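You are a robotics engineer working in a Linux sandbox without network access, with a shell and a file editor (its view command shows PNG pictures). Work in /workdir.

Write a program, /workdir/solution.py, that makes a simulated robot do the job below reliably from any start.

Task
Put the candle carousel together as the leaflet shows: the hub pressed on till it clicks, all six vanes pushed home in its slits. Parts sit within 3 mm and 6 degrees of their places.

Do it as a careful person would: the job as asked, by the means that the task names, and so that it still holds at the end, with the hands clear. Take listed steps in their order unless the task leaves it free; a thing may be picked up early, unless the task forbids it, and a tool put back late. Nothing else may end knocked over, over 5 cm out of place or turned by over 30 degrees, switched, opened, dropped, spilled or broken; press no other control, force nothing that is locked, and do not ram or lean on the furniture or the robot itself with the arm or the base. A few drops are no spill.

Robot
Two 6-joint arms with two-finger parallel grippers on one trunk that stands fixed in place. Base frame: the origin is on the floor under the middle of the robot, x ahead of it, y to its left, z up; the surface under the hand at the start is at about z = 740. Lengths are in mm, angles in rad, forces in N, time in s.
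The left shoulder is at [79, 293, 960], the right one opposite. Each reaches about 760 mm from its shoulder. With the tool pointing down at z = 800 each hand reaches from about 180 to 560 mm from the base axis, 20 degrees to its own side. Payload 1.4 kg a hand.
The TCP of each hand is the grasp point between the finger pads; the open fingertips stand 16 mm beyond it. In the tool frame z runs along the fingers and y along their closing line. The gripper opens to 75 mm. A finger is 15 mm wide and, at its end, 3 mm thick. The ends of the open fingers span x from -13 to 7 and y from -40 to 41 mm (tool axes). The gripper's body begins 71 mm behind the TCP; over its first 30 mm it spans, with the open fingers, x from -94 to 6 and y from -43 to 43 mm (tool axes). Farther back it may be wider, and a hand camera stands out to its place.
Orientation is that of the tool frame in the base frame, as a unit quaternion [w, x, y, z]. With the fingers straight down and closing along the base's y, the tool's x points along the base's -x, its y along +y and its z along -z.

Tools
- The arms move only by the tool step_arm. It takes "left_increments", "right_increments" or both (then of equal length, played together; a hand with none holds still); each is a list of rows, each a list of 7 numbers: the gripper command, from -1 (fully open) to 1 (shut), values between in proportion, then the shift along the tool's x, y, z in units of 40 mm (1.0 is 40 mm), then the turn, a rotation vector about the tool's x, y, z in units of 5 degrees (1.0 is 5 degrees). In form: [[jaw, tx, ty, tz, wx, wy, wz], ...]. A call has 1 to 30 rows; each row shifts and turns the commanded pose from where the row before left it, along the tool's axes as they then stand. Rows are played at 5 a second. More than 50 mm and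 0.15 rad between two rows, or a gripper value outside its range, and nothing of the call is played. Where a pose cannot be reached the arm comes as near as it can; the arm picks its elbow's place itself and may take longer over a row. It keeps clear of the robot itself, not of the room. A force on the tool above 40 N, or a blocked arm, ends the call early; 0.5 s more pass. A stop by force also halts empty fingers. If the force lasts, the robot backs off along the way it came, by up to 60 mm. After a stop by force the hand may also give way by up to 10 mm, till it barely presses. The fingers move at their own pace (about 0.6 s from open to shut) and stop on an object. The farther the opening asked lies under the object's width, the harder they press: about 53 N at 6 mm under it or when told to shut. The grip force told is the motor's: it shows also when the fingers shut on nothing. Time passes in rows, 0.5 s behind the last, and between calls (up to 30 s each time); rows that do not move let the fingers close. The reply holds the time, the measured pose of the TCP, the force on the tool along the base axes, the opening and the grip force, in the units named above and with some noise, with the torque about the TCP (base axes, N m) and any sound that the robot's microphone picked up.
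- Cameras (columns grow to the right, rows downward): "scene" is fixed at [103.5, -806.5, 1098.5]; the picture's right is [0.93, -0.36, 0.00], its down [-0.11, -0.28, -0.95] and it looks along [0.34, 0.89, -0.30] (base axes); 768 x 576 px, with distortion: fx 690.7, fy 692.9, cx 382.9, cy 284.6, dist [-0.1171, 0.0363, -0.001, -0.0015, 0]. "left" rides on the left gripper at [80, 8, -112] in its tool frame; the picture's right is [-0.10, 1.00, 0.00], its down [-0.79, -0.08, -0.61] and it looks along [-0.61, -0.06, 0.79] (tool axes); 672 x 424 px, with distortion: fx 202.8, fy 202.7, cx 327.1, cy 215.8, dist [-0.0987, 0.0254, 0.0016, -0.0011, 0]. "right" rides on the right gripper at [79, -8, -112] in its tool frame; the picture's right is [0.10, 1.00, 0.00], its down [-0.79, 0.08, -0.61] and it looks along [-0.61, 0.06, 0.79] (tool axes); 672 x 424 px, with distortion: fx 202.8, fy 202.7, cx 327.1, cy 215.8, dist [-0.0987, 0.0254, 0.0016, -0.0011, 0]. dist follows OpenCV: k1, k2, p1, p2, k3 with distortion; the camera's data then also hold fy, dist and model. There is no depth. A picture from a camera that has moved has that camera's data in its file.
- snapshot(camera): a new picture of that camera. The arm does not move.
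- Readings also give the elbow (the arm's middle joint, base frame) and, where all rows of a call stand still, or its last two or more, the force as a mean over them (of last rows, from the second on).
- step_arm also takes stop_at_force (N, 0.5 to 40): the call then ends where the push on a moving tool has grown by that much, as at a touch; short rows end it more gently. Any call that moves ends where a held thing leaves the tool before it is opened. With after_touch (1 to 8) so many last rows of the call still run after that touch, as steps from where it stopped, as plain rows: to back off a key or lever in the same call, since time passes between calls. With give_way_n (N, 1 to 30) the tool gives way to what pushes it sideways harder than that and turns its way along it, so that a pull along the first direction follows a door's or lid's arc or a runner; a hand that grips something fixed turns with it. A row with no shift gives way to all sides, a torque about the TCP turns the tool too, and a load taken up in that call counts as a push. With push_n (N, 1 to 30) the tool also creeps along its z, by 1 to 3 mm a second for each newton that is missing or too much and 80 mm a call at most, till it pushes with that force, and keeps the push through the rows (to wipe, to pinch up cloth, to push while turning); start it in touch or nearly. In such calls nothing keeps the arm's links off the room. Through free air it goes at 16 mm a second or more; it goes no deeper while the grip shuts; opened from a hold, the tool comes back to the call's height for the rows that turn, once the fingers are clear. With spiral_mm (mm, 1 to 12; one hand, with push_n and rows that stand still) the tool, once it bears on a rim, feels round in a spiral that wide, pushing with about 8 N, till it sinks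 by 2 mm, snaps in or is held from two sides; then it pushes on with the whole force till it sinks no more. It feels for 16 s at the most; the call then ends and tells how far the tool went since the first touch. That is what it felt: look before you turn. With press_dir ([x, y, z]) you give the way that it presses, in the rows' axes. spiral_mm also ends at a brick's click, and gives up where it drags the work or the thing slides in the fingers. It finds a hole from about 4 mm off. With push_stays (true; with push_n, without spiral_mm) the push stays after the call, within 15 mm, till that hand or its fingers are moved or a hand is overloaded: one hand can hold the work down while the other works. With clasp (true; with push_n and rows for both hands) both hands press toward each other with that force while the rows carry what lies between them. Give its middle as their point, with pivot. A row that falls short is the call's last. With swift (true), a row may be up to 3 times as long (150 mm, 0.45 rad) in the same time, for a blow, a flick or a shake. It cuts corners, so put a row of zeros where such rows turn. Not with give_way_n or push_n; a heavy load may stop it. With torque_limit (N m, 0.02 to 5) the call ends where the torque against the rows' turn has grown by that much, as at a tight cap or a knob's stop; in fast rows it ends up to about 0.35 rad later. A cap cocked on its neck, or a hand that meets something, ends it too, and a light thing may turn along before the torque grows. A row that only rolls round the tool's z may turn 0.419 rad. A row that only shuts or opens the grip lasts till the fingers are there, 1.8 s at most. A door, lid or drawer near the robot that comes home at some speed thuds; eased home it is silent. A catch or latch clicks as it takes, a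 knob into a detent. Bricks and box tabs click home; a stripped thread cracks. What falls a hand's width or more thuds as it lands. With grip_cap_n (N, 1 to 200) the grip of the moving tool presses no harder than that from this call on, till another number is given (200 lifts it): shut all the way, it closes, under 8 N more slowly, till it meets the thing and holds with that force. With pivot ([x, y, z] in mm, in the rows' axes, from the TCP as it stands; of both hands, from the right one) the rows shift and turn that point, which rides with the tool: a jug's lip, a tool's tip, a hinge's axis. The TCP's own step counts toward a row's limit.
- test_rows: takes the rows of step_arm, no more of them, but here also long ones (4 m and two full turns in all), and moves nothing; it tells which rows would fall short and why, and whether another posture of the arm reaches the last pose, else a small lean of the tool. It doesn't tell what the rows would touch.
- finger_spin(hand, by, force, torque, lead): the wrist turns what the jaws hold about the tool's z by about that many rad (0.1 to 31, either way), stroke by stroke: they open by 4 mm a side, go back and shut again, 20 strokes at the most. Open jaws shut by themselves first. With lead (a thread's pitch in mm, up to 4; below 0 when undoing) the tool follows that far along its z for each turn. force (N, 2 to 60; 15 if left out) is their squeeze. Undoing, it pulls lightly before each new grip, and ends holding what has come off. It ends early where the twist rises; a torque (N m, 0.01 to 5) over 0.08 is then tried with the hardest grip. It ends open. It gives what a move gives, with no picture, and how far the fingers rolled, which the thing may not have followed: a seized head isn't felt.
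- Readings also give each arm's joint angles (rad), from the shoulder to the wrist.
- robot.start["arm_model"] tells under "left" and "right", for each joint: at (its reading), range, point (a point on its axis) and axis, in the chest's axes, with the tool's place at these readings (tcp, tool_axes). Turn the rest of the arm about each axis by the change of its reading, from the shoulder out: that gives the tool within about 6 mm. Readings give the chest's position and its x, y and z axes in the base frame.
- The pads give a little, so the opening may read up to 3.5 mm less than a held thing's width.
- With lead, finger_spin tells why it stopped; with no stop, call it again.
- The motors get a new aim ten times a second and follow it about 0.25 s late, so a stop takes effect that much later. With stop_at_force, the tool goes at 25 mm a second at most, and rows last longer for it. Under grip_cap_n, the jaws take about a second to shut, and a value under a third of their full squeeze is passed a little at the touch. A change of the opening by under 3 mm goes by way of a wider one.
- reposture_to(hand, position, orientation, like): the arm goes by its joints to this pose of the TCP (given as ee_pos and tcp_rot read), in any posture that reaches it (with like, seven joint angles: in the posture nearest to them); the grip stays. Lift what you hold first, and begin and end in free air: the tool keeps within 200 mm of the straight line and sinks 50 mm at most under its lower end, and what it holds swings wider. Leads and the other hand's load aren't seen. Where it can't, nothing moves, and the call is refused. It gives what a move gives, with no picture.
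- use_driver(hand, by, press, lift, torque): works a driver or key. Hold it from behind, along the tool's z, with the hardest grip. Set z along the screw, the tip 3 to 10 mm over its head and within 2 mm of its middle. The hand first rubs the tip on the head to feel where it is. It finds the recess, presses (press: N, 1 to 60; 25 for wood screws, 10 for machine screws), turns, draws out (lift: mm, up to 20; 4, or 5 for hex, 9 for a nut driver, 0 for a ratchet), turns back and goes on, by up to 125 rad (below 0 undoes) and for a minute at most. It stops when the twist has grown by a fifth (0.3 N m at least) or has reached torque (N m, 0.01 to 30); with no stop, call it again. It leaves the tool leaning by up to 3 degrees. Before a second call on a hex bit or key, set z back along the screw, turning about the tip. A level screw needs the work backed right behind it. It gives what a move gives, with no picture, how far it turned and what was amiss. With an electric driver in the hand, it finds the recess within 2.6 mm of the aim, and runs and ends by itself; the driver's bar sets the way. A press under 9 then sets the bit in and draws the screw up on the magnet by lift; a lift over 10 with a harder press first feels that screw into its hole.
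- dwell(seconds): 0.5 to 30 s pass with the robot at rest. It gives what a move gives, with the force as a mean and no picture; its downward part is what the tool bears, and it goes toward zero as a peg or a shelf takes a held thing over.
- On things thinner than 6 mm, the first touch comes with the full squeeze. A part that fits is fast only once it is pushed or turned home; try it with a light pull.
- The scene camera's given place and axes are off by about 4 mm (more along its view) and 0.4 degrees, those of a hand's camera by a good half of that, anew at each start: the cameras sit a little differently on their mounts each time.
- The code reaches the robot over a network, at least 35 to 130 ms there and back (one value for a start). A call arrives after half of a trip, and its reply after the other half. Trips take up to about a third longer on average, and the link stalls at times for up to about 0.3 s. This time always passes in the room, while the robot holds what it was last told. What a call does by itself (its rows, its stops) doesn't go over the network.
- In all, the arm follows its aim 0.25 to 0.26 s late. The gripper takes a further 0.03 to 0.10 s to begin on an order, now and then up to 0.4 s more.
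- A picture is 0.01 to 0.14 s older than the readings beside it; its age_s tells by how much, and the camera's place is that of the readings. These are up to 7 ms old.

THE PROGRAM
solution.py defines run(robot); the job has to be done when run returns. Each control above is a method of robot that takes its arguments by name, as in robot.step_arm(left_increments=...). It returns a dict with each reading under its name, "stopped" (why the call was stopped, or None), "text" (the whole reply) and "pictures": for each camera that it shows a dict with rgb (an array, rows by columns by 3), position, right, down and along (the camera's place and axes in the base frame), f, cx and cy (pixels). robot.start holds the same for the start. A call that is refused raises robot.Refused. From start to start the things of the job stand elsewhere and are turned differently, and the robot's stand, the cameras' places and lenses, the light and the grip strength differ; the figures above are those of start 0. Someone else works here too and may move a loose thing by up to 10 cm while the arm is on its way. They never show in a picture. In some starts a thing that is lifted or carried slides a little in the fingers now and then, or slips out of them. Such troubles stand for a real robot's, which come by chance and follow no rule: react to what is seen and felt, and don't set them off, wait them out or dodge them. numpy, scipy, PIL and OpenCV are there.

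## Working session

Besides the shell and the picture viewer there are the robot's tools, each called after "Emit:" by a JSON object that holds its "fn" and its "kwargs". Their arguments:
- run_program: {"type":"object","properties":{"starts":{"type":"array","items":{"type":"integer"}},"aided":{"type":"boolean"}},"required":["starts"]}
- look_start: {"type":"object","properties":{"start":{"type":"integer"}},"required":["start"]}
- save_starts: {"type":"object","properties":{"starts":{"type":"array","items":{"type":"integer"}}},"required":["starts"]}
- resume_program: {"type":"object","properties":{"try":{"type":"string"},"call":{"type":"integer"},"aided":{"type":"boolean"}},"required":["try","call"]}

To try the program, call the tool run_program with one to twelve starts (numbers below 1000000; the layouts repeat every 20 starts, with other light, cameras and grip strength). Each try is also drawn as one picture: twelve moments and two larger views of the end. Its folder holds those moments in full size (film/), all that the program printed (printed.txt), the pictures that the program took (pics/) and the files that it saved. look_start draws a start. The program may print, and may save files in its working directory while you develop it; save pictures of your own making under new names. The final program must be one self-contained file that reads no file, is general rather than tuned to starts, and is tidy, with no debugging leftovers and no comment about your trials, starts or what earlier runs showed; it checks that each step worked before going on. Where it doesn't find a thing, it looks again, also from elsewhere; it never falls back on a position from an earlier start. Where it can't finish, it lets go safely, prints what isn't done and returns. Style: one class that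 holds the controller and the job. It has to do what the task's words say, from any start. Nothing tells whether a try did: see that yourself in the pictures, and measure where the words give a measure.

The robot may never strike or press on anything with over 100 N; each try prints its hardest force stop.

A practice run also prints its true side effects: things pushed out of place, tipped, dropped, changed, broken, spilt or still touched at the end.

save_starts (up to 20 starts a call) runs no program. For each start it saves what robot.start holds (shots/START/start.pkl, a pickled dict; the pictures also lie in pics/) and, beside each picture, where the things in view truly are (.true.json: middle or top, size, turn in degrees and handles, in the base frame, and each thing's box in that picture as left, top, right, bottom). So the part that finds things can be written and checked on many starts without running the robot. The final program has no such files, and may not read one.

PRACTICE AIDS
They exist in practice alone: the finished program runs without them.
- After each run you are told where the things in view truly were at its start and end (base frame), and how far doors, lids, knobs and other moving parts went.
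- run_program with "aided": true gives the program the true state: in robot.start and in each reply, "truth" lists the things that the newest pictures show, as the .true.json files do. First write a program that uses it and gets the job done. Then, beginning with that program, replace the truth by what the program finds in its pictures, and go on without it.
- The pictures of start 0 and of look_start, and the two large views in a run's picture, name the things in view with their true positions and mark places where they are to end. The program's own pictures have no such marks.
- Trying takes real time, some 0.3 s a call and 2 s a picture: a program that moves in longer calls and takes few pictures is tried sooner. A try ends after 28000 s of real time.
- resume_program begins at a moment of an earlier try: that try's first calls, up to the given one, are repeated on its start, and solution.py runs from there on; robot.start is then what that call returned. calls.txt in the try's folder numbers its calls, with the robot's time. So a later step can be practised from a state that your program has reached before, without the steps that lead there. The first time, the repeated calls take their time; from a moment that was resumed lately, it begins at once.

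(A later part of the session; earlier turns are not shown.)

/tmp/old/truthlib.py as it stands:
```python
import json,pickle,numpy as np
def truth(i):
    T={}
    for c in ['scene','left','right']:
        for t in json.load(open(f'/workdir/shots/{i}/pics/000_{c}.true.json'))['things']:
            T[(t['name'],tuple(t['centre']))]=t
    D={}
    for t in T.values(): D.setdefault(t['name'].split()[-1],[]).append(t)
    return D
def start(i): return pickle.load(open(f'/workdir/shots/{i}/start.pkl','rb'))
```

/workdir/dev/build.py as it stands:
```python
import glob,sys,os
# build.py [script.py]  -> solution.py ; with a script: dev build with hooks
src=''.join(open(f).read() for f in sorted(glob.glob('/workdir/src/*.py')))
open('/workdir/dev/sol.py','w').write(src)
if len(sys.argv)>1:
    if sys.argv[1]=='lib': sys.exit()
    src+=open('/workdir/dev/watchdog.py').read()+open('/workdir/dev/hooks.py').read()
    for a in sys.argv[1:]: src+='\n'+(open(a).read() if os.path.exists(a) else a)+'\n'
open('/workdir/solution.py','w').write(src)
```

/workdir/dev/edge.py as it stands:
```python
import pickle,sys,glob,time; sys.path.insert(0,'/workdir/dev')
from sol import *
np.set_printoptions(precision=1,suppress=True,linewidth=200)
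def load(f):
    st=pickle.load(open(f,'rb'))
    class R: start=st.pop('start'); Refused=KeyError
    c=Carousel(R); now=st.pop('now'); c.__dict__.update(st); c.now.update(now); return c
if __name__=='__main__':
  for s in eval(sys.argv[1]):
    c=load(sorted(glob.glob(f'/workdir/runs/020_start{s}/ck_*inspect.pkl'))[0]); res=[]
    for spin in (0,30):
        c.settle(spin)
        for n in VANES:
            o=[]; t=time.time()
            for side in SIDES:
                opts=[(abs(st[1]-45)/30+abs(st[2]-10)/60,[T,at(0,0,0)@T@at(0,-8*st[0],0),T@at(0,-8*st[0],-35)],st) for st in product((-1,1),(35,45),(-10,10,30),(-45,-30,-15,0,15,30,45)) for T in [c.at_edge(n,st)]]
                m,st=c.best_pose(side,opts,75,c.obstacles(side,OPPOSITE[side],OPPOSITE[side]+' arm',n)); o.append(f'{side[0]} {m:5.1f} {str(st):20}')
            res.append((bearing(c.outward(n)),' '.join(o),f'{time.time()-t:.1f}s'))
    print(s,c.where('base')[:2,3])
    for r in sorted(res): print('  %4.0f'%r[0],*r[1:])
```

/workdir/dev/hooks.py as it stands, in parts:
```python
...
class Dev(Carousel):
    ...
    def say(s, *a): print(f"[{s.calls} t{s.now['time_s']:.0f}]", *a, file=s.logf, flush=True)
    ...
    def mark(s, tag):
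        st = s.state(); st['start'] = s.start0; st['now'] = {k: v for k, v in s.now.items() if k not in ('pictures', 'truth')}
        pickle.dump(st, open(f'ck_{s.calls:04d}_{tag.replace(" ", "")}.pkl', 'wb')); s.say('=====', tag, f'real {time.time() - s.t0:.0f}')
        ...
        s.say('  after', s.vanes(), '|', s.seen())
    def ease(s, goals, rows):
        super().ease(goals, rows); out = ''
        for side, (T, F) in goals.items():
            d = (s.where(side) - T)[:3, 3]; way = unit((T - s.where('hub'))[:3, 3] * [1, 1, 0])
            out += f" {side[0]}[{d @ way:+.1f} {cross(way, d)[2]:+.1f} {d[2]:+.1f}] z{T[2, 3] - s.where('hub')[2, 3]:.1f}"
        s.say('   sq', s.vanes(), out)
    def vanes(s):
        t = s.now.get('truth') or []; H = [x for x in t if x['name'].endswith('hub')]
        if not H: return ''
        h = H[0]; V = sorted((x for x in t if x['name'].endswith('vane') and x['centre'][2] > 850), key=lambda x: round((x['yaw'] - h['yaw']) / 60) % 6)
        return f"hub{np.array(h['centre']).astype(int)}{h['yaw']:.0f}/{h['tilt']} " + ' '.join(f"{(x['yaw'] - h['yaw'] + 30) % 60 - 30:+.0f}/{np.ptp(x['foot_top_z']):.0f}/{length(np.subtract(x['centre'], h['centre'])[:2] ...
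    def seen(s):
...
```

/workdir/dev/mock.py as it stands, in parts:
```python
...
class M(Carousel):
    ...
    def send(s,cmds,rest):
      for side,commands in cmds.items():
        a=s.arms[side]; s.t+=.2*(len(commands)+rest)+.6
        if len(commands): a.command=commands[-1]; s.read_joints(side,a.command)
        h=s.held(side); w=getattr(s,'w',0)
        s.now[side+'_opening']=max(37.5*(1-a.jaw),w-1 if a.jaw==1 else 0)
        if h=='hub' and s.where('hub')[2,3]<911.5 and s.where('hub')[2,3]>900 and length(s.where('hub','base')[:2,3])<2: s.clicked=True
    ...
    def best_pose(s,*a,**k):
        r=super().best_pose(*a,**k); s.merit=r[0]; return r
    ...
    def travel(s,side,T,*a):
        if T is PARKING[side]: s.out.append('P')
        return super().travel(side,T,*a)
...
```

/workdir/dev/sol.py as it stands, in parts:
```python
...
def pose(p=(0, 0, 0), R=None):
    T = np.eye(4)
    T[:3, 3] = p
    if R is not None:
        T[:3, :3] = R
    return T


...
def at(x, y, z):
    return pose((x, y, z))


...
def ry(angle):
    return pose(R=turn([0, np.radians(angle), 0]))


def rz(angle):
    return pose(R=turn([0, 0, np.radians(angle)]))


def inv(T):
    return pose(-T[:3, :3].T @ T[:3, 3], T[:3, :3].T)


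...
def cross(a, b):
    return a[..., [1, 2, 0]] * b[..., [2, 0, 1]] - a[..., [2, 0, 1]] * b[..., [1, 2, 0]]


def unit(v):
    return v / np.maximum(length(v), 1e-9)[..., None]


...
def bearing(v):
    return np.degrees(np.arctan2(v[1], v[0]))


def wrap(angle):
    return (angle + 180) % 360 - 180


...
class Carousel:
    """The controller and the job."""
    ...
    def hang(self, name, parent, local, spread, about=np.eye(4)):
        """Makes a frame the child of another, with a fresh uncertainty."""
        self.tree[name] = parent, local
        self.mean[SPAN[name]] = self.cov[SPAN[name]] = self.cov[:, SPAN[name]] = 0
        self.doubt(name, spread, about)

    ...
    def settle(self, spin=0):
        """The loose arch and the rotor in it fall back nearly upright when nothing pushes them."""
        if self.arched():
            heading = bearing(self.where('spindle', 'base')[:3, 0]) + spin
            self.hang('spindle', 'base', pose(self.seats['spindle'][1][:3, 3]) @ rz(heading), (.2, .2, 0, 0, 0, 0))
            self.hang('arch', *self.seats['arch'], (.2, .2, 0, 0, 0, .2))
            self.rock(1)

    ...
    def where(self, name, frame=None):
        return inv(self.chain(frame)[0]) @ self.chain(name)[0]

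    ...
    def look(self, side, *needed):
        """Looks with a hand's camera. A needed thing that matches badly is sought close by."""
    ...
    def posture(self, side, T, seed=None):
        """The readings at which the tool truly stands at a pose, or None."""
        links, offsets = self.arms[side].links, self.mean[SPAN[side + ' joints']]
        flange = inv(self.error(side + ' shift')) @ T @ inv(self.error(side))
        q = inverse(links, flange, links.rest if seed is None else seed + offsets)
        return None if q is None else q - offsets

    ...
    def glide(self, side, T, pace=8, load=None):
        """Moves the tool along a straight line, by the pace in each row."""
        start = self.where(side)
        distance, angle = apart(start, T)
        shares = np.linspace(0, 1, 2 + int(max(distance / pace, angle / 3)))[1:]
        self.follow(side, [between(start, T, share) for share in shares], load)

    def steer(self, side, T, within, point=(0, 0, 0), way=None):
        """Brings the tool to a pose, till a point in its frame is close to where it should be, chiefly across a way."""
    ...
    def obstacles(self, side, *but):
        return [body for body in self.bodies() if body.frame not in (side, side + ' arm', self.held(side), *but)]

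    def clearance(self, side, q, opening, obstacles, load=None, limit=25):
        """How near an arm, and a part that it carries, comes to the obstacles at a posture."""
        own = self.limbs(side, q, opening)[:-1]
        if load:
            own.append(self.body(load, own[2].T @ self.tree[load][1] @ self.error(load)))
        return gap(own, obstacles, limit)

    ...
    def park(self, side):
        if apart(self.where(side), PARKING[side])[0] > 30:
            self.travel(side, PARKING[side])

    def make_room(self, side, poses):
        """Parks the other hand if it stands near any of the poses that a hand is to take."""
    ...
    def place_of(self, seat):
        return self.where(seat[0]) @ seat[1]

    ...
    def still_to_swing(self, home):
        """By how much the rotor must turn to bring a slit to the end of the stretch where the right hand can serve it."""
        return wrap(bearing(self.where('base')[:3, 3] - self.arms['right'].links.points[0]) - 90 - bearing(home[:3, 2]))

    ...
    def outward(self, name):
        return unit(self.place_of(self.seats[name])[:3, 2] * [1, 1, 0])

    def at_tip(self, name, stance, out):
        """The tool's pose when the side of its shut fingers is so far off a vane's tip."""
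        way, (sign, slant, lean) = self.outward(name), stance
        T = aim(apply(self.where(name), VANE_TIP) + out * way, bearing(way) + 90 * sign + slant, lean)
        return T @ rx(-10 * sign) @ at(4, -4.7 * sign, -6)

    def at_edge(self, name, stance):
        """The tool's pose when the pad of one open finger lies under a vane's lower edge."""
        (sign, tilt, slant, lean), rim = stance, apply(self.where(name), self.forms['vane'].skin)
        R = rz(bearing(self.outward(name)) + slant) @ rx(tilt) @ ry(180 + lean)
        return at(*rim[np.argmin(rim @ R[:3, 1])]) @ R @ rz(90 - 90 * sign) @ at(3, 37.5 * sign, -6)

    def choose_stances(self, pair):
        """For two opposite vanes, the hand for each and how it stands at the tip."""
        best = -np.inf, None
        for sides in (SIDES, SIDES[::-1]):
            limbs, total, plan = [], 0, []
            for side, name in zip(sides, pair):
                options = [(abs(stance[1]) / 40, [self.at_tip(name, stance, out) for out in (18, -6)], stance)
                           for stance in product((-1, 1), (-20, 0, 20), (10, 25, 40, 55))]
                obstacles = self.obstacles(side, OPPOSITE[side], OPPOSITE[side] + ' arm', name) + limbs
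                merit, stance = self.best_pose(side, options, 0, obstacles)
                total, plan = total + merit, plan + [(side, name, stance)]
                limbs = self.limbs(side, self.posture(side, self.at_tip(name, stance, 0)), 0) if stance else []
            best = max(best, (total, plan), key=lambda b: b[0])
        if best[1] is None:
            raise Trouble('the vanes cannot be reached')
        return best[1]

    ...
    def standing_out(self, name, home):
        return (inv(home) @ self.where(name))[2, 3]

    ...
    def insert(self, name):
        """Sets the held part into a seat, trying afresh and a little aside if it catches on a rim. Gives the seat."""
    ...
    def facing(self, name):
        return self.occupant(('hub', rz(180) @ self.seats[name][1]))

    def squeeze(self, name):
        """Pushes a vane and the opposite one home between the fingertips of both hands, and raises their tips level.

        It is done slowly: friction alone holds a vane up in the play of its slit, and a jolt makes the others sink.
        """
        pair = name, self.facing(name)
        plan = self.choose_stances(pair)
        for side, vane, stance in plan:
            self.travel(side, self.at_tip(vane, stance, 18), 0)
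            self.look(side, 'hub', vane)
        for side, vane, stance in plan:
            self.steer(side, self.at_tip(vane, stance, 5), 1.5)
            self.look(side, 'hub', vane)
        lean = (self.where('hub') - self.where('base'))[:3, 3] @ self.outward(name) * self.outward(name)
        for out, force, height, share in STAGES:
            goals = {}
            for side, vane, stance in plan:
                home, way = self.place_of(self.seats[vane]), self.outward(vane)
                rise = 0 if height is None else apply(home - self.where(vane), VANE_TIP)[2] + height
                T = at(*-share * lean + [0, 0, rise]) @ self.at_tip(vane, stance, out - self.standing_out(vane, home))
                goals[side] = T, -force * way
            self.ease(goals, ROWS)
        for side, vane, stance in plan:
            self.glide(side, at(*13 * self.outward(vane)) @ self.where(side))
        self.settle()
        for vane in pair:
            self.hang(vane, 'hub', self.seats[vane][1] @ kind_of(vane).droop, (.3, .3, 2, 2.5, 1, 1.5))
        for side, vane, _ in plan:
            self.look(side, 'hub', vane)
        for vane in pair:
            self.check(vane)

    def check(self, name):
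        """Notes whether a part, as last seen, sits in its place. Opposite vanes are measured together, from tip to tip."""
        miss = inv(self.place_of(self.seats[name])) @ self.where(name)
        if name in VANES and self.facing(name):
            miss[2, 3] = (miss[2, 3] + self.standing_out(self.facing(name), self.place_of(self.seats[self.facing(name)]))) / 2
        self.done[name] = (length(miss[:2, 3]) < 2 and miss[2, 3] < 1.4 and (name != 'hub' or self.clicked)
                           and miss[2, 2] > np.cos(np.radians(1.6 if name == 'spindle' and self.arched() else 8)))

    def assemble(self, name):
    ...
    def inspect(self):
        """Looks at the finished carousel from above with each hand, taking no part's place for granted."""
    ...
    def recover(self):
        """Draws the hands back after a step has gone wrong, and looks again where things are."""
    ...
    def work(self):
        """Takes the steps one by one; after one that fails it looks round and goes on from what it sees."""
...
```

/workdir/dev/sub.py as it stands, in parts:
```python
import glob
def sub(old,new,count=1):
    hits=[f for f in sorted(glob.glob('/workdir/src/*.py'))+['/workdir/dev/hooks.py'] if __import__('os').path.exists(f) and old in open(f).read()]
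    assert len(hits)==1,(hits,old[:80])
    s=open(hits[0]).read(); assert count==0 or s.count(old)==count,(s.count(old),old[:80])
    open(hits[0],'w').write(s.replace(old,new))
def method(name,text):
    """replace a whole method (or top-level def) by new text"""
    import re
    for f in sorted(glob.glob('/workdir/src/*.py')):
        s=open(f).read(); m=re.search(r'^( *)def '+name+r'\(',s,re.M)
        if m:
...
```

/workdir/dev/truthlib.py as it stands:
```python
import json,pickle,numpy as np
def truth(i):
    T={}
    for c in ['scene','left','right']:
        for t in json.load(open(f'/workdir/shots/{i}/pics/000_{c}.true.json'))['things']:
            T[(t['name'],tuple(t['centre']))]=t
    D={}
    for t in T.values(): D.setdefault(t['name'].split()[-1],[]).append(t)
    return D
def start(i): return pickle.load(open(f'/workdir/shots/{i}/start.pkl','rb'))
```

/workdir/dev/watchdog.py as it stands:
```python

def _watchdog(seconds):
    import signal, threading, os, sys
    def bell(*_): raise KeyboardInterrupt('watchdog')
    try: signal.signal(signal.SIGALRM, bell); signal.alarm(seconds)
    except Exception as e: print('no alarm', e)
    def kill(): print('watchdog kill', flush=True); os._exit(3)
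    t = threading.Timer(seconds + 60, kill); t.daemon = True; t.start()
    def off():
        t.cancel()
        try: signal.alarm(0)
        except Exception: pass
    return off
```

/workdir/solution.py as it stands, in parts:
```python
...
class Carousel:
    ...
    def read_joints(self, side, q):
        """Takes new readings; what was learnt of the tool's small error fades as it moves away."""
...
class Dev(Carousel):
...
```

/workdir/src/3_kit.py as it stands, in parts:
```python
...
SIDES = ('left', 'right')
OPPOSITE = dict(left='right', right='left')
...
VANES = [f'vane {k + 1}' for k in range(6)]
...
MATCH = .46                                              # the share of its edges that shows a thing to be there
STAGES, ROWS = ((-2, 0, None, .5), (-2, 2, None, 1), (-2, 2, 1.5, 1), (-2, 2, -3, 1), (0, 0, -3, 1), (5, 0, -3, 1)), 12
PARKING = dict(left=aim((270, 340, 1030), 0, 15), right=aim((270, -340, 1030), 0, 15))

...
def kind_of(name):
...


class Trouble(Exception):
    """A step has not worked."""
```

```bash
cd /workdir; cat > /tmp/ed.py <<'E'
import sys; sys.path.insert(0,'/workdir/dev')
from sub import *
sub("STAGES, ROWS = ((-2, 0, None, .5), (-2, 2, None, 1), (-2, 2, 1.5, 1), (-2, 2, -3, 1), (0, 0, -3, 1), (5, 0, -3, 1)), 12\n", "TILT, LIFT, PACE = 45, 8, 4\n")
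sub('''    def choose_stances(self, pair):''','''    def carried(self, name, T, angle, rise, inward=0):
        """A tool's pose at a vane, taken round the rotor's axis, up and toward the hub."""
        axis = pose(self.where('hub')[:3, 3])
        return axis @ rz(angle) @ at(*-inward * self.outward(name) + [0, 0, rise]) @ inv(axis) @ T

    def choose_scoop(self, name, angle):
        """The merit of the best way to reach under a vane and to take it round by an angle, and the hand and stance."""
        plans = []
        for side in SIDES:
            options, other = [], OPPOSITE[side]
            for stance in product((-1, 1), (TILT - 10, TILT), (10, 30), range(-45, 46, 15)):
                start, end = (self.carried(name, self.at_edge(name, stance), spin, -6) for spin in (-4, angle + 13))
                leeway = min(self.leeway(side, self.posture(side, end @ at(0, 0, back))) for back in (0, -30))
                if leeway > .08:
                    cost = (TILT - stance[1]) / 30 + stance[2] / 60 + abs(stance[3]) / 300 - min(leeway, .2) * 3
                    options.append((cost, [start, start @ at(0, 0, -30)], (side, stance)))
            plans.append(self.best_pose(side, options, 75, self.obstacles(side, other, other + ' arm', name)))
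        return max(plans, key=lambda plan: plan[0] + .3 * (plan is plans[1]))

    def choose_stances(self, pair):''')
method('squeeze', '''
    def squeeze(self, name):
        """Pushes a vane and the opposite one home between the fingertips of both hands, and sets the rotor upright."""
        pair = name, self.facing(name)
        plan = self.choose_stances(pair)
        for side, vane, stance in plan:
            self.travel(side, self.at_tip(vane, stance, 18), 0)
            self.look(side, 'hub', vane)
        for side, vane, stance in plan:
            self.steer(side, self.at_tip(vane, stance, 5), 1.5)
            self.look(side, 'hub', vane)
        lean = (self.where('hub') - self.where('base'))[:3, 3] @ self.outward(name) * self.outward(name)
        for out, force, share in ((-2, 0, .5), (-2, 2, 1), (0, 0, 1), (5, 0, 1)):
            goals = {}
            for side, vane, stance in plan:
                T = self.at_tip(vane, stance, out - self.standing_out(vane, self.place_of(self.seats[vane])))
                goals[side] = at(*-share * lean) @ T, -force * self.outward(vane)
            self.ease(goals, 8)
        for side, vane, stance in plan:
            self.glide(side, at(*13 * self.outward(vane)) @ self.where(side))
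        self.settle()
        for vane in pair:
            self.hang(vane, 'hub', self.seats[vane][1] @ kind_of(vane).droop, (.3, .3, 2, 2.5, 1, 1.5))
        for side, vane, _ in plan:
            self.look(side, 'hub', vane)
        for vane in pair:
            self.check(vane)

    def level(self, name, angle):
        """Raises a vane that has sunk in the play of its slit, and turns the rotor on by it.

        One finger carries the blade up along the slant of the slit and sets it down square to that; friction holds it.
        """
        plan = self.choose_scoop(name, angle)[1]
        if plan is None:
            raise Trouble(f'the {name} cannot be reached')
        side, stance = plan
        self.make_room(side, [self.carried(name, self.at_edge(name, stance), spin, 0) for spin in (0, angle + 13)])
        self.travel(side, self.carried(name, self.at_edge(name, stance), -5, -6) @ at(0, 0, -30), 75)
        self.look(side, 'hub', name)
        self.steer(side, self.carried(name, self.at_edge(name, stance), -4, -5), 1.5)
        self.look(side, 'hub', name)
        T = self.at_edge(name, stance)
        stops = (-4, -5, 0), (4.5, LIFT, 1.5), (10, LIFT, 3), (13, LIFT - 7, 3), (13 + angle, -4, 3), (7 + angle, -8, 3)
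        for start, end in zip(stops, stops[1:]):
            rows = max(6, int((end[0] - start[0]) / PACE))
            self.follow(side, [self.carried(name, T, *step) for step in np.linspace(start, end, rows + 1)[1:]], 0)
        self.glide(side, self.where(side) @ at(0, 0, -30))
        self.settle(max(angle - 1, 3))
        self.hang(name, 'hub', self.seats[name][1] @ ry(3.2), (.3, .3, 1.5, 4, 1, 1.5), at(0, 0, 6))
        self.look(side, 'hub', name)
''')
sub('''    def ease(s, goals, rows):''','''    def level(s, name, angle):
        s.mark(f'level {name}'); s.pushing = name; s.say('  before', s.vanes(), angle); s.lv = name
        try: super().level(name, angle)
        finally: s.lv = None
        s.say('  after', s.vanes(), '|', s.seen())
    def choose_scoop(s, name, angle):
        t = time.time(); r = super().choose_scoop(name, angle); s.say('  scoop', name, f'{bearing(s.outward(name)):.0f}', angle, f'{r[0]:.1f}', r[1], f'{time.time() - t:.0f}s'); return r
    def follow(s, side, poses, load=None):
        super().follow(side, poses, load)
        if getattr(s, 'lv', None) and load is not None:
            d = (s.where(side) - poses[-1])[:3, 3]; way = unit((s.where(side) @ at(0, 37.5 * (-1 if s.where(side)[2, 1] > 0 else 1), 0) - s.where('hub'))[:3, 3] * [1, 1, 0])
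            s.say('   lv', s.vanes(), f'{side[0]}[{d @ way:+.1f} {cross(way, d)[2]:+.1f} {d[2]:+.1f}]')
    def ease(s, goals, rows):''')
E
python3 /tmp/ed.py; python3 dev/build.py lib
cat > /tmp/x3.py <<'E'
LIMIT = 4200
VARIANTS = [(45, 8, 4), (35, 8, 4), (55, 8, 4), (45, 10, 2), (45, 8, 8), (55, 10, 4)]
def attempt(c, f):
    try: f()
    except Trouble as e:
        try: c.recover()
        except Trouble: pass
def experiment(c):
    near = lambda h: min(VANES, key=lambda n: abs(wrap(bearing(c.outward(n)) - h)))
    attempt(c, lambda: c.park('left'))
    for k in range(6): attempt(c, lambda: c.level(near(-115), 60 if k < 5 else 0))
def second(c):
    near = lambda h: min(VANES, key=lambda n: abs(wrap(bearing(c.outward(n)) - h)))
    for h in (-30, -90, -150, 150, -30, -90):
        if c.choose_scoop(near(h), 0)[0] > -.5: attempt(c, lambda: c.level(near(h), 0))
    attempt(c, c.inspect)
def script(c):
    global TILT, LIFT, PACE
    k = int(sum(next(t['centre'][:2] for t in c.robot.start['truth'] if t['name'].endswith('base'))))
    TILT, LIFT, PACE = VARIANTS[PICK.get(k, 0) % 6]; c.say('VARIANT', TILT, LIFT, PACE)
    leave = c.leave; c.leave = lambda: None
    plain = c.assemble
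    def assemble(name):
        if name == 'finial' and not getattr(c, 'tried', 0): c.tried = 1; experiment(c)
        return plain(name)
    c.assemble = assemble
    c.work(); c.say('  after work', c.vanes(), '|', c.seen())
    if len(c.seats) == 12 and time.time() - c.t0 < 2600: second(c)
    leave()
    for _ in range(2): c.send({'left': []}, 90); c.say('  at end', c.vanes())
E
python3 - <<'E' >> /tmp/x3.py
import sys; sys.path.insert(0,'/workdir/dev')
from truthlib import truth
print('PICK =',{int(sum(truth(s%20)['base'][0]['centre'][:2])):i for i,s in enumerate(range(148,160))})
E
tail -1 /tmp/x3.py
cat > /tmp/m.py <<'E'
import sys,time; sys.path.insert(0,'/workdir/dev')
from mock import *; import pickle,glob
exec(open('/tmp/x3.py').read())
def loadm(s,pat):
    m=M(s%20); st=pickle.load(open(sorted(glob.glob(f'/workdir/runs/020_start{s}/ck_*{pat}.pkl'))[0],'rb')); st.pop('start'); now=st.pop('now'); m.__dict__.update(st); m.now.update(now)
    for a in m.arms.values(): a.sag=0*a.sag
    return m
for s in eval(sys.argv[1]):
    m=loadm(s,'pickfinial'); cs=m.choose_scoop
    def choose(n,a):
        t=time.time(); r=cs(n,a); m.out.append(f'|{bearing(m.outward(n)):.0f}+{a} {r[0]:.1f}{r[1]} {time.time()-t:.0f}s'); return r
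    m.choose_scoop=choose; m.recover=lambda: m.out.append('RECOVER')
    experiment(m); m.assemble('finial'); second(m); print(s,f'sim{m.t:.0f}',' '.join(m.out))
E
OMP_NUM_THREADS=1 timeout 500 python3 /tmp/m.py '[138,145]'
```

```text
PICK = {422: 0, 425: 1, 510: 2, 429: 3, 502: 4, 452: 5, 496: 6, 464: 7, 447: 8, 438: 9, 532: 10, 465: 11}
138 sim238 P |-108+60 -1.4('left', (1, 35, 30, -45)) 0s P |-109+60 -infNone 0s RECOVER |-109+60 -infNone 0s RECOVER |-109+60 -infNone 0s RECOVER |-109+60 -infNone 0s RECOVER |-109+0 1.3('right', (-1, 45, 10, 30)) 0s P |fi  P w237@-115^11 l-30/25m-0.6 |-46+0 1.0('right', (1, 45, 30, -15)) 1s |-46+0 1.0('right', (1, 45, 30, -15)) 0s |-103+0 1.2('right', (-1, 45, 10, 45)) 0s |-103+0 1.2('right', (-1, 45, 10, 45)) 0s P |-160+0 1.2('right', (-1, 45, 10, 45)) 0s |-160+0 1.2('right', (-1, 45, 10, 45)) 0s |143+0 1.3('left', (-1, 45, 10, 30)) 0s |143+0 1.3('left', (-1, 45, 10, 30)) 0s P |-34+0 0.4('right', (1, 45, 30, -30)) 1s |-34+0 0.4('right', (1, 45, 30, -30)) 1s |-91+0 1.2('right', (1, 45, 10, 30)) 0s |-91+0 1.2('right', (1, 45, 10, 30)) 0s P P
145 sim247 P |-102+60 -1.0('left', (1, 35, 10, -30)) 0s P |-103+60 -infNone 0s RECOVER |-103+60 -infNone 0s RECOVER |-103+60 -infNone 0s RECOVER |-103+60 -infNone 0s RECOVER |-103+0 1.3('right', (-1, 45, 10, 30)) 0s P |fi  P w220@-122^13 l-40/15m-0.5 |-40+0 1.3('right', (1, 45, 10, 15)) 0s |-40+0 1.3('right', (1, 45, 10, 15)) 0s P |-97+0 1.2('right', (-1, 45, 10, 45)) 0s |-97+0 1.2('right', (-1, 45, 10, 45)) 0s |-154+0 1.3('right', (-1, 45, 10, 30)) 0s |-154+0 1.3('right', (-1, 45, 10, 30)) 0s |149+0 1.3('left', (-1, 45, 10, 30)) 0s |149+0 1.3('left', (-1, 45, 10, 30)) 0s P |-28+0 1.0('right', (1, 45, 30, -15)) 0s |-28+0 1.0('right', (1, 45, 30, -15)) 0s |-85+0 1.2('right', (-1, 45, 10, 45)) 0s |-85+0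 1.2('right', (-1, 45, 10, 45)) 0s P P
```

```bash
cd /workdir; cat > /tmp/a.py <<'E'
import sys; sys.path.insert(0,'/workdir/dev')
from edge import *
c=load(sorted(glob.glob('/workdir/runs/020_start145/ck_*inspect.pkl'))[0])
n=min(VANES,key=lambda n:abs(wrap(bearing(c.outward(n))+100))); b=bearing(c.outward(n))
print(c.arms['right'].links.limits.T)
for side in SIDES:
  ob=c.obstacles(side,OPPOSITE[side],OPPOSITE[side]+' arm',n)
  for sign in (-1,1):
    for lean in range(-45,46,15):
        T=c.at_edge(n,(sign,45,20,lean)); o=[]
        for h in range(-240,31,15):
            q=c.posture(side,c.carried(n,T,h-b,0)); l=c.leeway(side,q); o.append('  . ' if l<.05 else '%4.1f'%l)
        q=c.posture(side,T)
        print(side[0],'%2d %3d'%(sign,lean),''.join(o), '' if q is None else '%.0f'%c.clearance(side,q,75,ob))
print('        ',''.join('%4d'%h for h in range(-240,31,15)))
E
OMP_NUM_THREADS=1 python3 /tmp/a.py
```

```text
[[-2.6 -1.5  0.  -1.5  0.  -2.1]
 [ 3.   2.1  3.1  1.5  3.1  2.1]]
l -1 -45   .   .   .   .  0.2 0.5 0.6 0.5 0.2  .   .   .   .   .   .   .   .   .   .  -12
l -1 -30   .   .   .  0.2 0.6 0.7 0.7 0.4 0.2  .   .   .   .   .   .   .   .   .   .  -5
l -1 -15   .   .  0.3 0.6 0.8 0.8 0.6 0.3 0.1  .   .   .   .   .   .   .   .   .   .  -5
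l -1   0   .  0.3 0.7 0.8 0.7 0.6 0.5 0.2  .   .   .   .   .   .   .   .   .   .   .  0
l -1  15  0.3 0.7 0.8 0.6 0.6 0.6 0.3  .   .   .   .   .   .   .   .   .   .   .   .  14
l -1  30  0.6 0.7 0.6 0.4 0.4 0.5 0.1  .   .   .   .   .   .   .   .   .   .   .   .  25
l -1  45  0.6 0.5 0.3 0.3 0.4 0.3  .   .   .   .   .   .   .   .   .   .   .   .   .  
l  1 -45   .   .   .   .   .   .  0.3 0.6 0.6 0.7 0.8 0.9 0.8 0.6 0.5 0.3  .   .   .  -3
l  1 -30   .   .   .   .   .  0.1 0.5 0.7 0.7 0.9 1.0 0.9 0.7 0.6 0.1  .   .   .   .  11
l  1 -15   .   .   .   .   .  0.3 0.6 0.7 0.9 1.0 0.9 0.7 0.4  .   .   .   .   .   .  24
l  1   0   .   .   .   .  0.1 0.4 0.7 0.9 0.9 0.8 0.5 0.1  .   .   .   .   .   .   .  25
l  1  15   .   .   .   .  0.3 0.6 0.8 0.8 0.7 0.4  .   .   .   .   .   .   .   .   .  25
l  1  30   .   .   .  0.1 0.4 0.7 0.7 0.6 0.3  .   .   .   .   .   .   .   .   .   .  
l  1  45   .   .   .  0.2 0.5 0.6 0.5 0.2  .   .   .   .   .   .   .   .   .   .   .  
r -1 -45   .   .   .   .   .   .   .   .   .   .  0.2 0.5 0.6 0.3 0.1  .   .   .   .  
r -1 -30   .   .   .   .   .   .   .   .   .  0.2 0.7 0.8 0.5 0.3 0.1  .   .   .   .  -5
r -1 -15   .   .   .   .   .   .   .   .  0.3 0.7 0.9 0.7 0.5 0.2  .   .   .   .   .  -5
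r -1   0   .   .   .   .   .   .   .  0.4 0.8 0.9 0.9 0.6 0.4 0.1  .   .   .   .   .  0
r -1  15   .   .   .   .   .   .  0.4 0.8 1.0 1.0 0.8 0.5 0.3  .   .   .   .   .   .  14
r -1  30   .   .   .   .   .  0.5 0.7 0.9 0.9 0.8 0.7 0.5 0.1  .   .   .   .   .   .  25
r -1  45   .   .   .   .  0.5 0.6 0.8 0.7 0.7 0.7 0.7 0.3  .   .   .   .   .   .   .  25
r  1 -45   .   .   .   .   .   .   .   .   .   .   .   .  0.4 0.7 0.9 1.1 1.2 1.0 0.8 -3
r  1 -30   .   .   .   .   .   .   .   .   .   .   .  0.2 0.5 0.8 1.0 1.2 0.9 0.6  .  11
r  1 -15   .   .   .   .   .   .   .   .   .   .   .  0.3 0.6 0.8 1.1 0.8 0.4  .   .  24
r  1   0   .   .   .   .   .   .   .   .   .   .  0.2 0.4 0.7 0.9 0.8 0.2  .   .   .  25
r  1  15   .   .   .   .   .   .   .   .   .   .  0.3 0.5 0.8 0.8 0.2  .   .   .   .  25
r  1  30   .   .   .   .   .   .   .   .   .  0.1 0.3 0.6 0.7 0.4  .   .   .   .   .  25
r  1  45   .   .   .   .   .   .   .   .   .  0.1 0.4 0.6 0.5  .   .   .   .   .   .  25
         -240-225-210-195-180-165-150-135-120-105 -90 -75 -60 -45 -30 -15   0  15  30
```

```bash
cd /workdir; python3 - <<'E'
s=open('/tmp/x3.py').read()
s=s.replace("""    for k in range(6): attempt(c, lambda: c.level(near(-115), 60 if k < 5 else 0))""","""    togo = lambda n: wrap(c.still_to_swing(c.place_of(c.seats[n])) - 55)
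    for k in range(6):
        n = min(VANES, key=lambda n: abs(togo(n) - (50 if k else 30))); attempt(c, lambda: c.level(n, max(0, round(togo(n))) if k < 5 else 0))""")
s=s.replace("if c.choose_scoop(near(h), 0)[0]","if Carousel.choose_scoop(c, near(h), 0)[0]")
open('/tmp/x3.py','w').write(s)
E
(OMP_NUM_THREADS=1 timeout 500 python3 /tmp/m.py '[138,137]' & OMP_NUM_THREADS=1 timeout 500 python3 /tmp/m.py '[145,136]'; wait) | sed "s/'right'/r/g; s/'left'/l/g; s/, /,/g"
```

```text
138 sim316 P |-108+4 1.3(r,(-1,45,10,30)) 0s |-165+61 1.2(r,(-1,45,10,45)) 0s |-165+61 1.2(r,(-1,45,10,45)) 0s |-165+61 1.2(r,(-1,45,10,45)) 0s |-165+61 1.2(r,(-1,45,10,45)) 0s |-165+0 1.2(r,(-1,45,10,45)) 0s |fi  P w237@-115^11 l-27/25m-0.6 |-42+0 1.0(r,(1,45,30,-15)) 0s |-99+0 1.2(r,(-1,45,10,45)) 0s P |-156+0 1.2(r,(-1,45,10,45)) 0s |147+0 1.2(l,(-1,45,10,45)) 0s P |-30+0 0.4(r,(1,45,30,-30)) 0s |-87+0 1.2(r,(1,45,10,15)) 0s P P
137 sim326 P |-121+15 1.3(r,(-1,45,10,30)) 0s |-167+61 1.2(r,(-1,45,10,45)) 0s |-167+61 1.2(r,(-1,45,10,45)) 0s |-167+61 1.2(r,(-1,45,10,45)) 0s |-167+61 1.2(r,(-1,45,10,45)) 0s |-167+0 1.2(r,(-1,45,10,45)) 0s |fi  w227@-121^13 l-44/25m-0.6 |-44+0 1.3(r,(1,45,10,15)) 0s P |-101+0 1.2(r,(-1,45,10,45)) 0s |-158+0 1.2(r,(-1,45,10,45)) 0s |145+0 1.2(l,(-1,45,10,45)) 0s P |-32+0 1.0(r,(1,45,30,-15)) 0s |-89+0 1.2(r,(1,45,10,15)) 0s P P
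145 sim322 P |-102+4 1.3(r,(-1,45,10,30)) 0s |-159+61 1.2(r,(-1,45,10,45)) 0s |-159+61 1.2(r,(-1,45,10,45)) 0s |-159+61 1.2(r,(-1,45,10,45)) 0s |-159+61 1.2(r,(-1,45,10,45)) 0s |-159+0 1.2(r,(-1,45,10,45)) 0s |fi  w220@-122^13 l-36/15m-0.5 |-36+0 1.3(r,(1,45,10,15)) 0s P |-93+0 1.2(r,(-1,45,10,45)) 0s |-150+0 1.2(r,(-1,45,10,45)) 0s |153+0 1.2(l,(-1,45,10,45)) 0s P |-24+0 1.0(r,(1,45,30,-15)) 0s |-81+0 1.2(r,(1,45,10,30)) 0s P P
136 sim325 P |-99+2 1.3(r,(-1,45,10,30)) 0s |-156+59 1.3(r,(-1,45,10,30)) 0s |-158+61 1.2(r,(-1,45,10,45)) 0s |-158+61 1.2(r,(-1,45,10,45)) 0s |-158+61 1.2(r,(-1,45,10,45)) 0s |-158+0 1.2(r,(-1,45,10,45)) 0s |fi  w226@-107^13 l-35/15m-0.5 |-35+0 1.3(r,(1,45,10,15)) 0s P |-92+0 1.2(r,(-1,45,10,45)) 0s |-149+0 1.2(r,(-1,45,10,45)) 0s |154+0 1.2(l,(-1,45,10,45)) 0s P |-23+0 1.0(r,(1,45,30,-15)) 0s |-80+0 1.2(r,(1,45,10,30)) 0s P P
```

```bash
cd /workdir; python3 dev/build.py /tmp/x3.py; python3 -c "import ast;ast.parse(open('solution.py').read())"; cp -r src /tmp/src_021; cp /tmp/x3.py dev/x3.py
cat > /tmp/a.py <<'E'
# dry run of the dev hooks on a fake robot
import sys,pickle,glob,os; os.chdir('/tmp/a') if os.path.isdir('/tmp/a') else os.makedirs('/tmp/dry',exist_ok=True) or os.chdir('/tmp/dry')
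exec(open('/workdir/solution.py').read())
st=pickle.load(open(sorted(glob.glob('/workdir/runs/020_start145/ck_*pickfinial.pkl'))[0],'rb'))
STATE=base64.b64encode(zlib.compress(pickle.dumps(st)))
class R: start=dict(st['now']); Refused=KeyError
c=Dev(R)
def send(cmds,rest):
    for side,p in cmds.items():
        a=c.arms[side]
        if len(p): a.command=p[-1]; c.read_joints(side,a.command-a.sag)
        c.now[side+'_opening']=37.5*(1-a.jaw)
c.send=send; c.look=lambda *a:{}
c.squeeze('vane 1'); experiment(c)
print(open('log.txt').read()[:2500])
E
OMP_NUM_THREADS=1 python3 /tmp/a.py | cut -c1-150 | tail -28
```

```text
[628 t942]    lv  r[-0.0 +0.0 +0.0]
[628 t942]   after  | 1:0.0/3.5/3.2 2:0.6/4.6/3.4 3:0.1/4.4/3.2 4:0.0/3.5/3.2 5:1.1/5.0/3.5 6:0.0/0.0/3.2
[628 t942] ===== level vane 1 real 1
[628 t942]   before  61
[628 t942]   scoop vane 1 -159 61 1.2 ('right', (-1, 45, 10, 45)) 0s
[628 t942]   travel right [299.5  35.3 944.4] head -9 lean 60 leeway 0.50
[628 t942]   steer 0 [0. 0. 0.] 0.0deg
[628 t942]    lv  r[-0.0 +0.0 +0.0]
[628 t942]    lv  r[-0.0 +0.0 +0.0]
[628 t942]    lv  r[-0.0 +0.0 +0.0]
[628 t942]    lv  r[-0.0 +0.0 +0.0]
[628 t942]    lv  r[-0.0 +0.0 +0.0]
[628 t942]   after  | 1:0.0/-0.0/3.2 2:0.6/4.6/3.4 3:0.1/4.4/3.2 4:0.0/3.5/3.2 5:1.1/5.0/3.5 6:0.0/-0.0/3.2
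[628 t942] ===== level vane 2 real 2
[628 t942]   before  61
[628 t942]   scoop vane 2 -159 61 1.2 ('right', (-1, 45, 10, 45)) 0s
[628 t942]   travel right [299.   36.2 943.8] head -9 lean 60 leeway 0.50
[628 t942]   steer 0 [0. 0. 0.] 0.0deg
[628 t942]    lv  r[-0.0 +0.0 +0.0]
[628 t942]    lv  r[-0.0 +0.0 +0.0]
[628 t942]    lv  r[-0.0 +0.0 +0.0]
[628 t942]    lv  r[-0.0 -0.0 +0.0]
[628 t942]    lv  r[-0.0 +0.0 +0.0]
[628 t942]   after  | 1:0.0/0.0/3.2 2:0.0/-0.0/3.2 3:0.1/4.4/3.2 4:0.0/3.5/3.2 5:1.1/5.0/3.5 6:0.0/0.0/3.2
[628 t942] ===== level vane 3 real 2
[628 t942]   before  61
[628 t942]   scoop vane 3 -159 61 1.2 ('right', (-1, 45, 10, 45)) 0s
[628 t942]   travel right [299.4  36.4 944.2] hea
```

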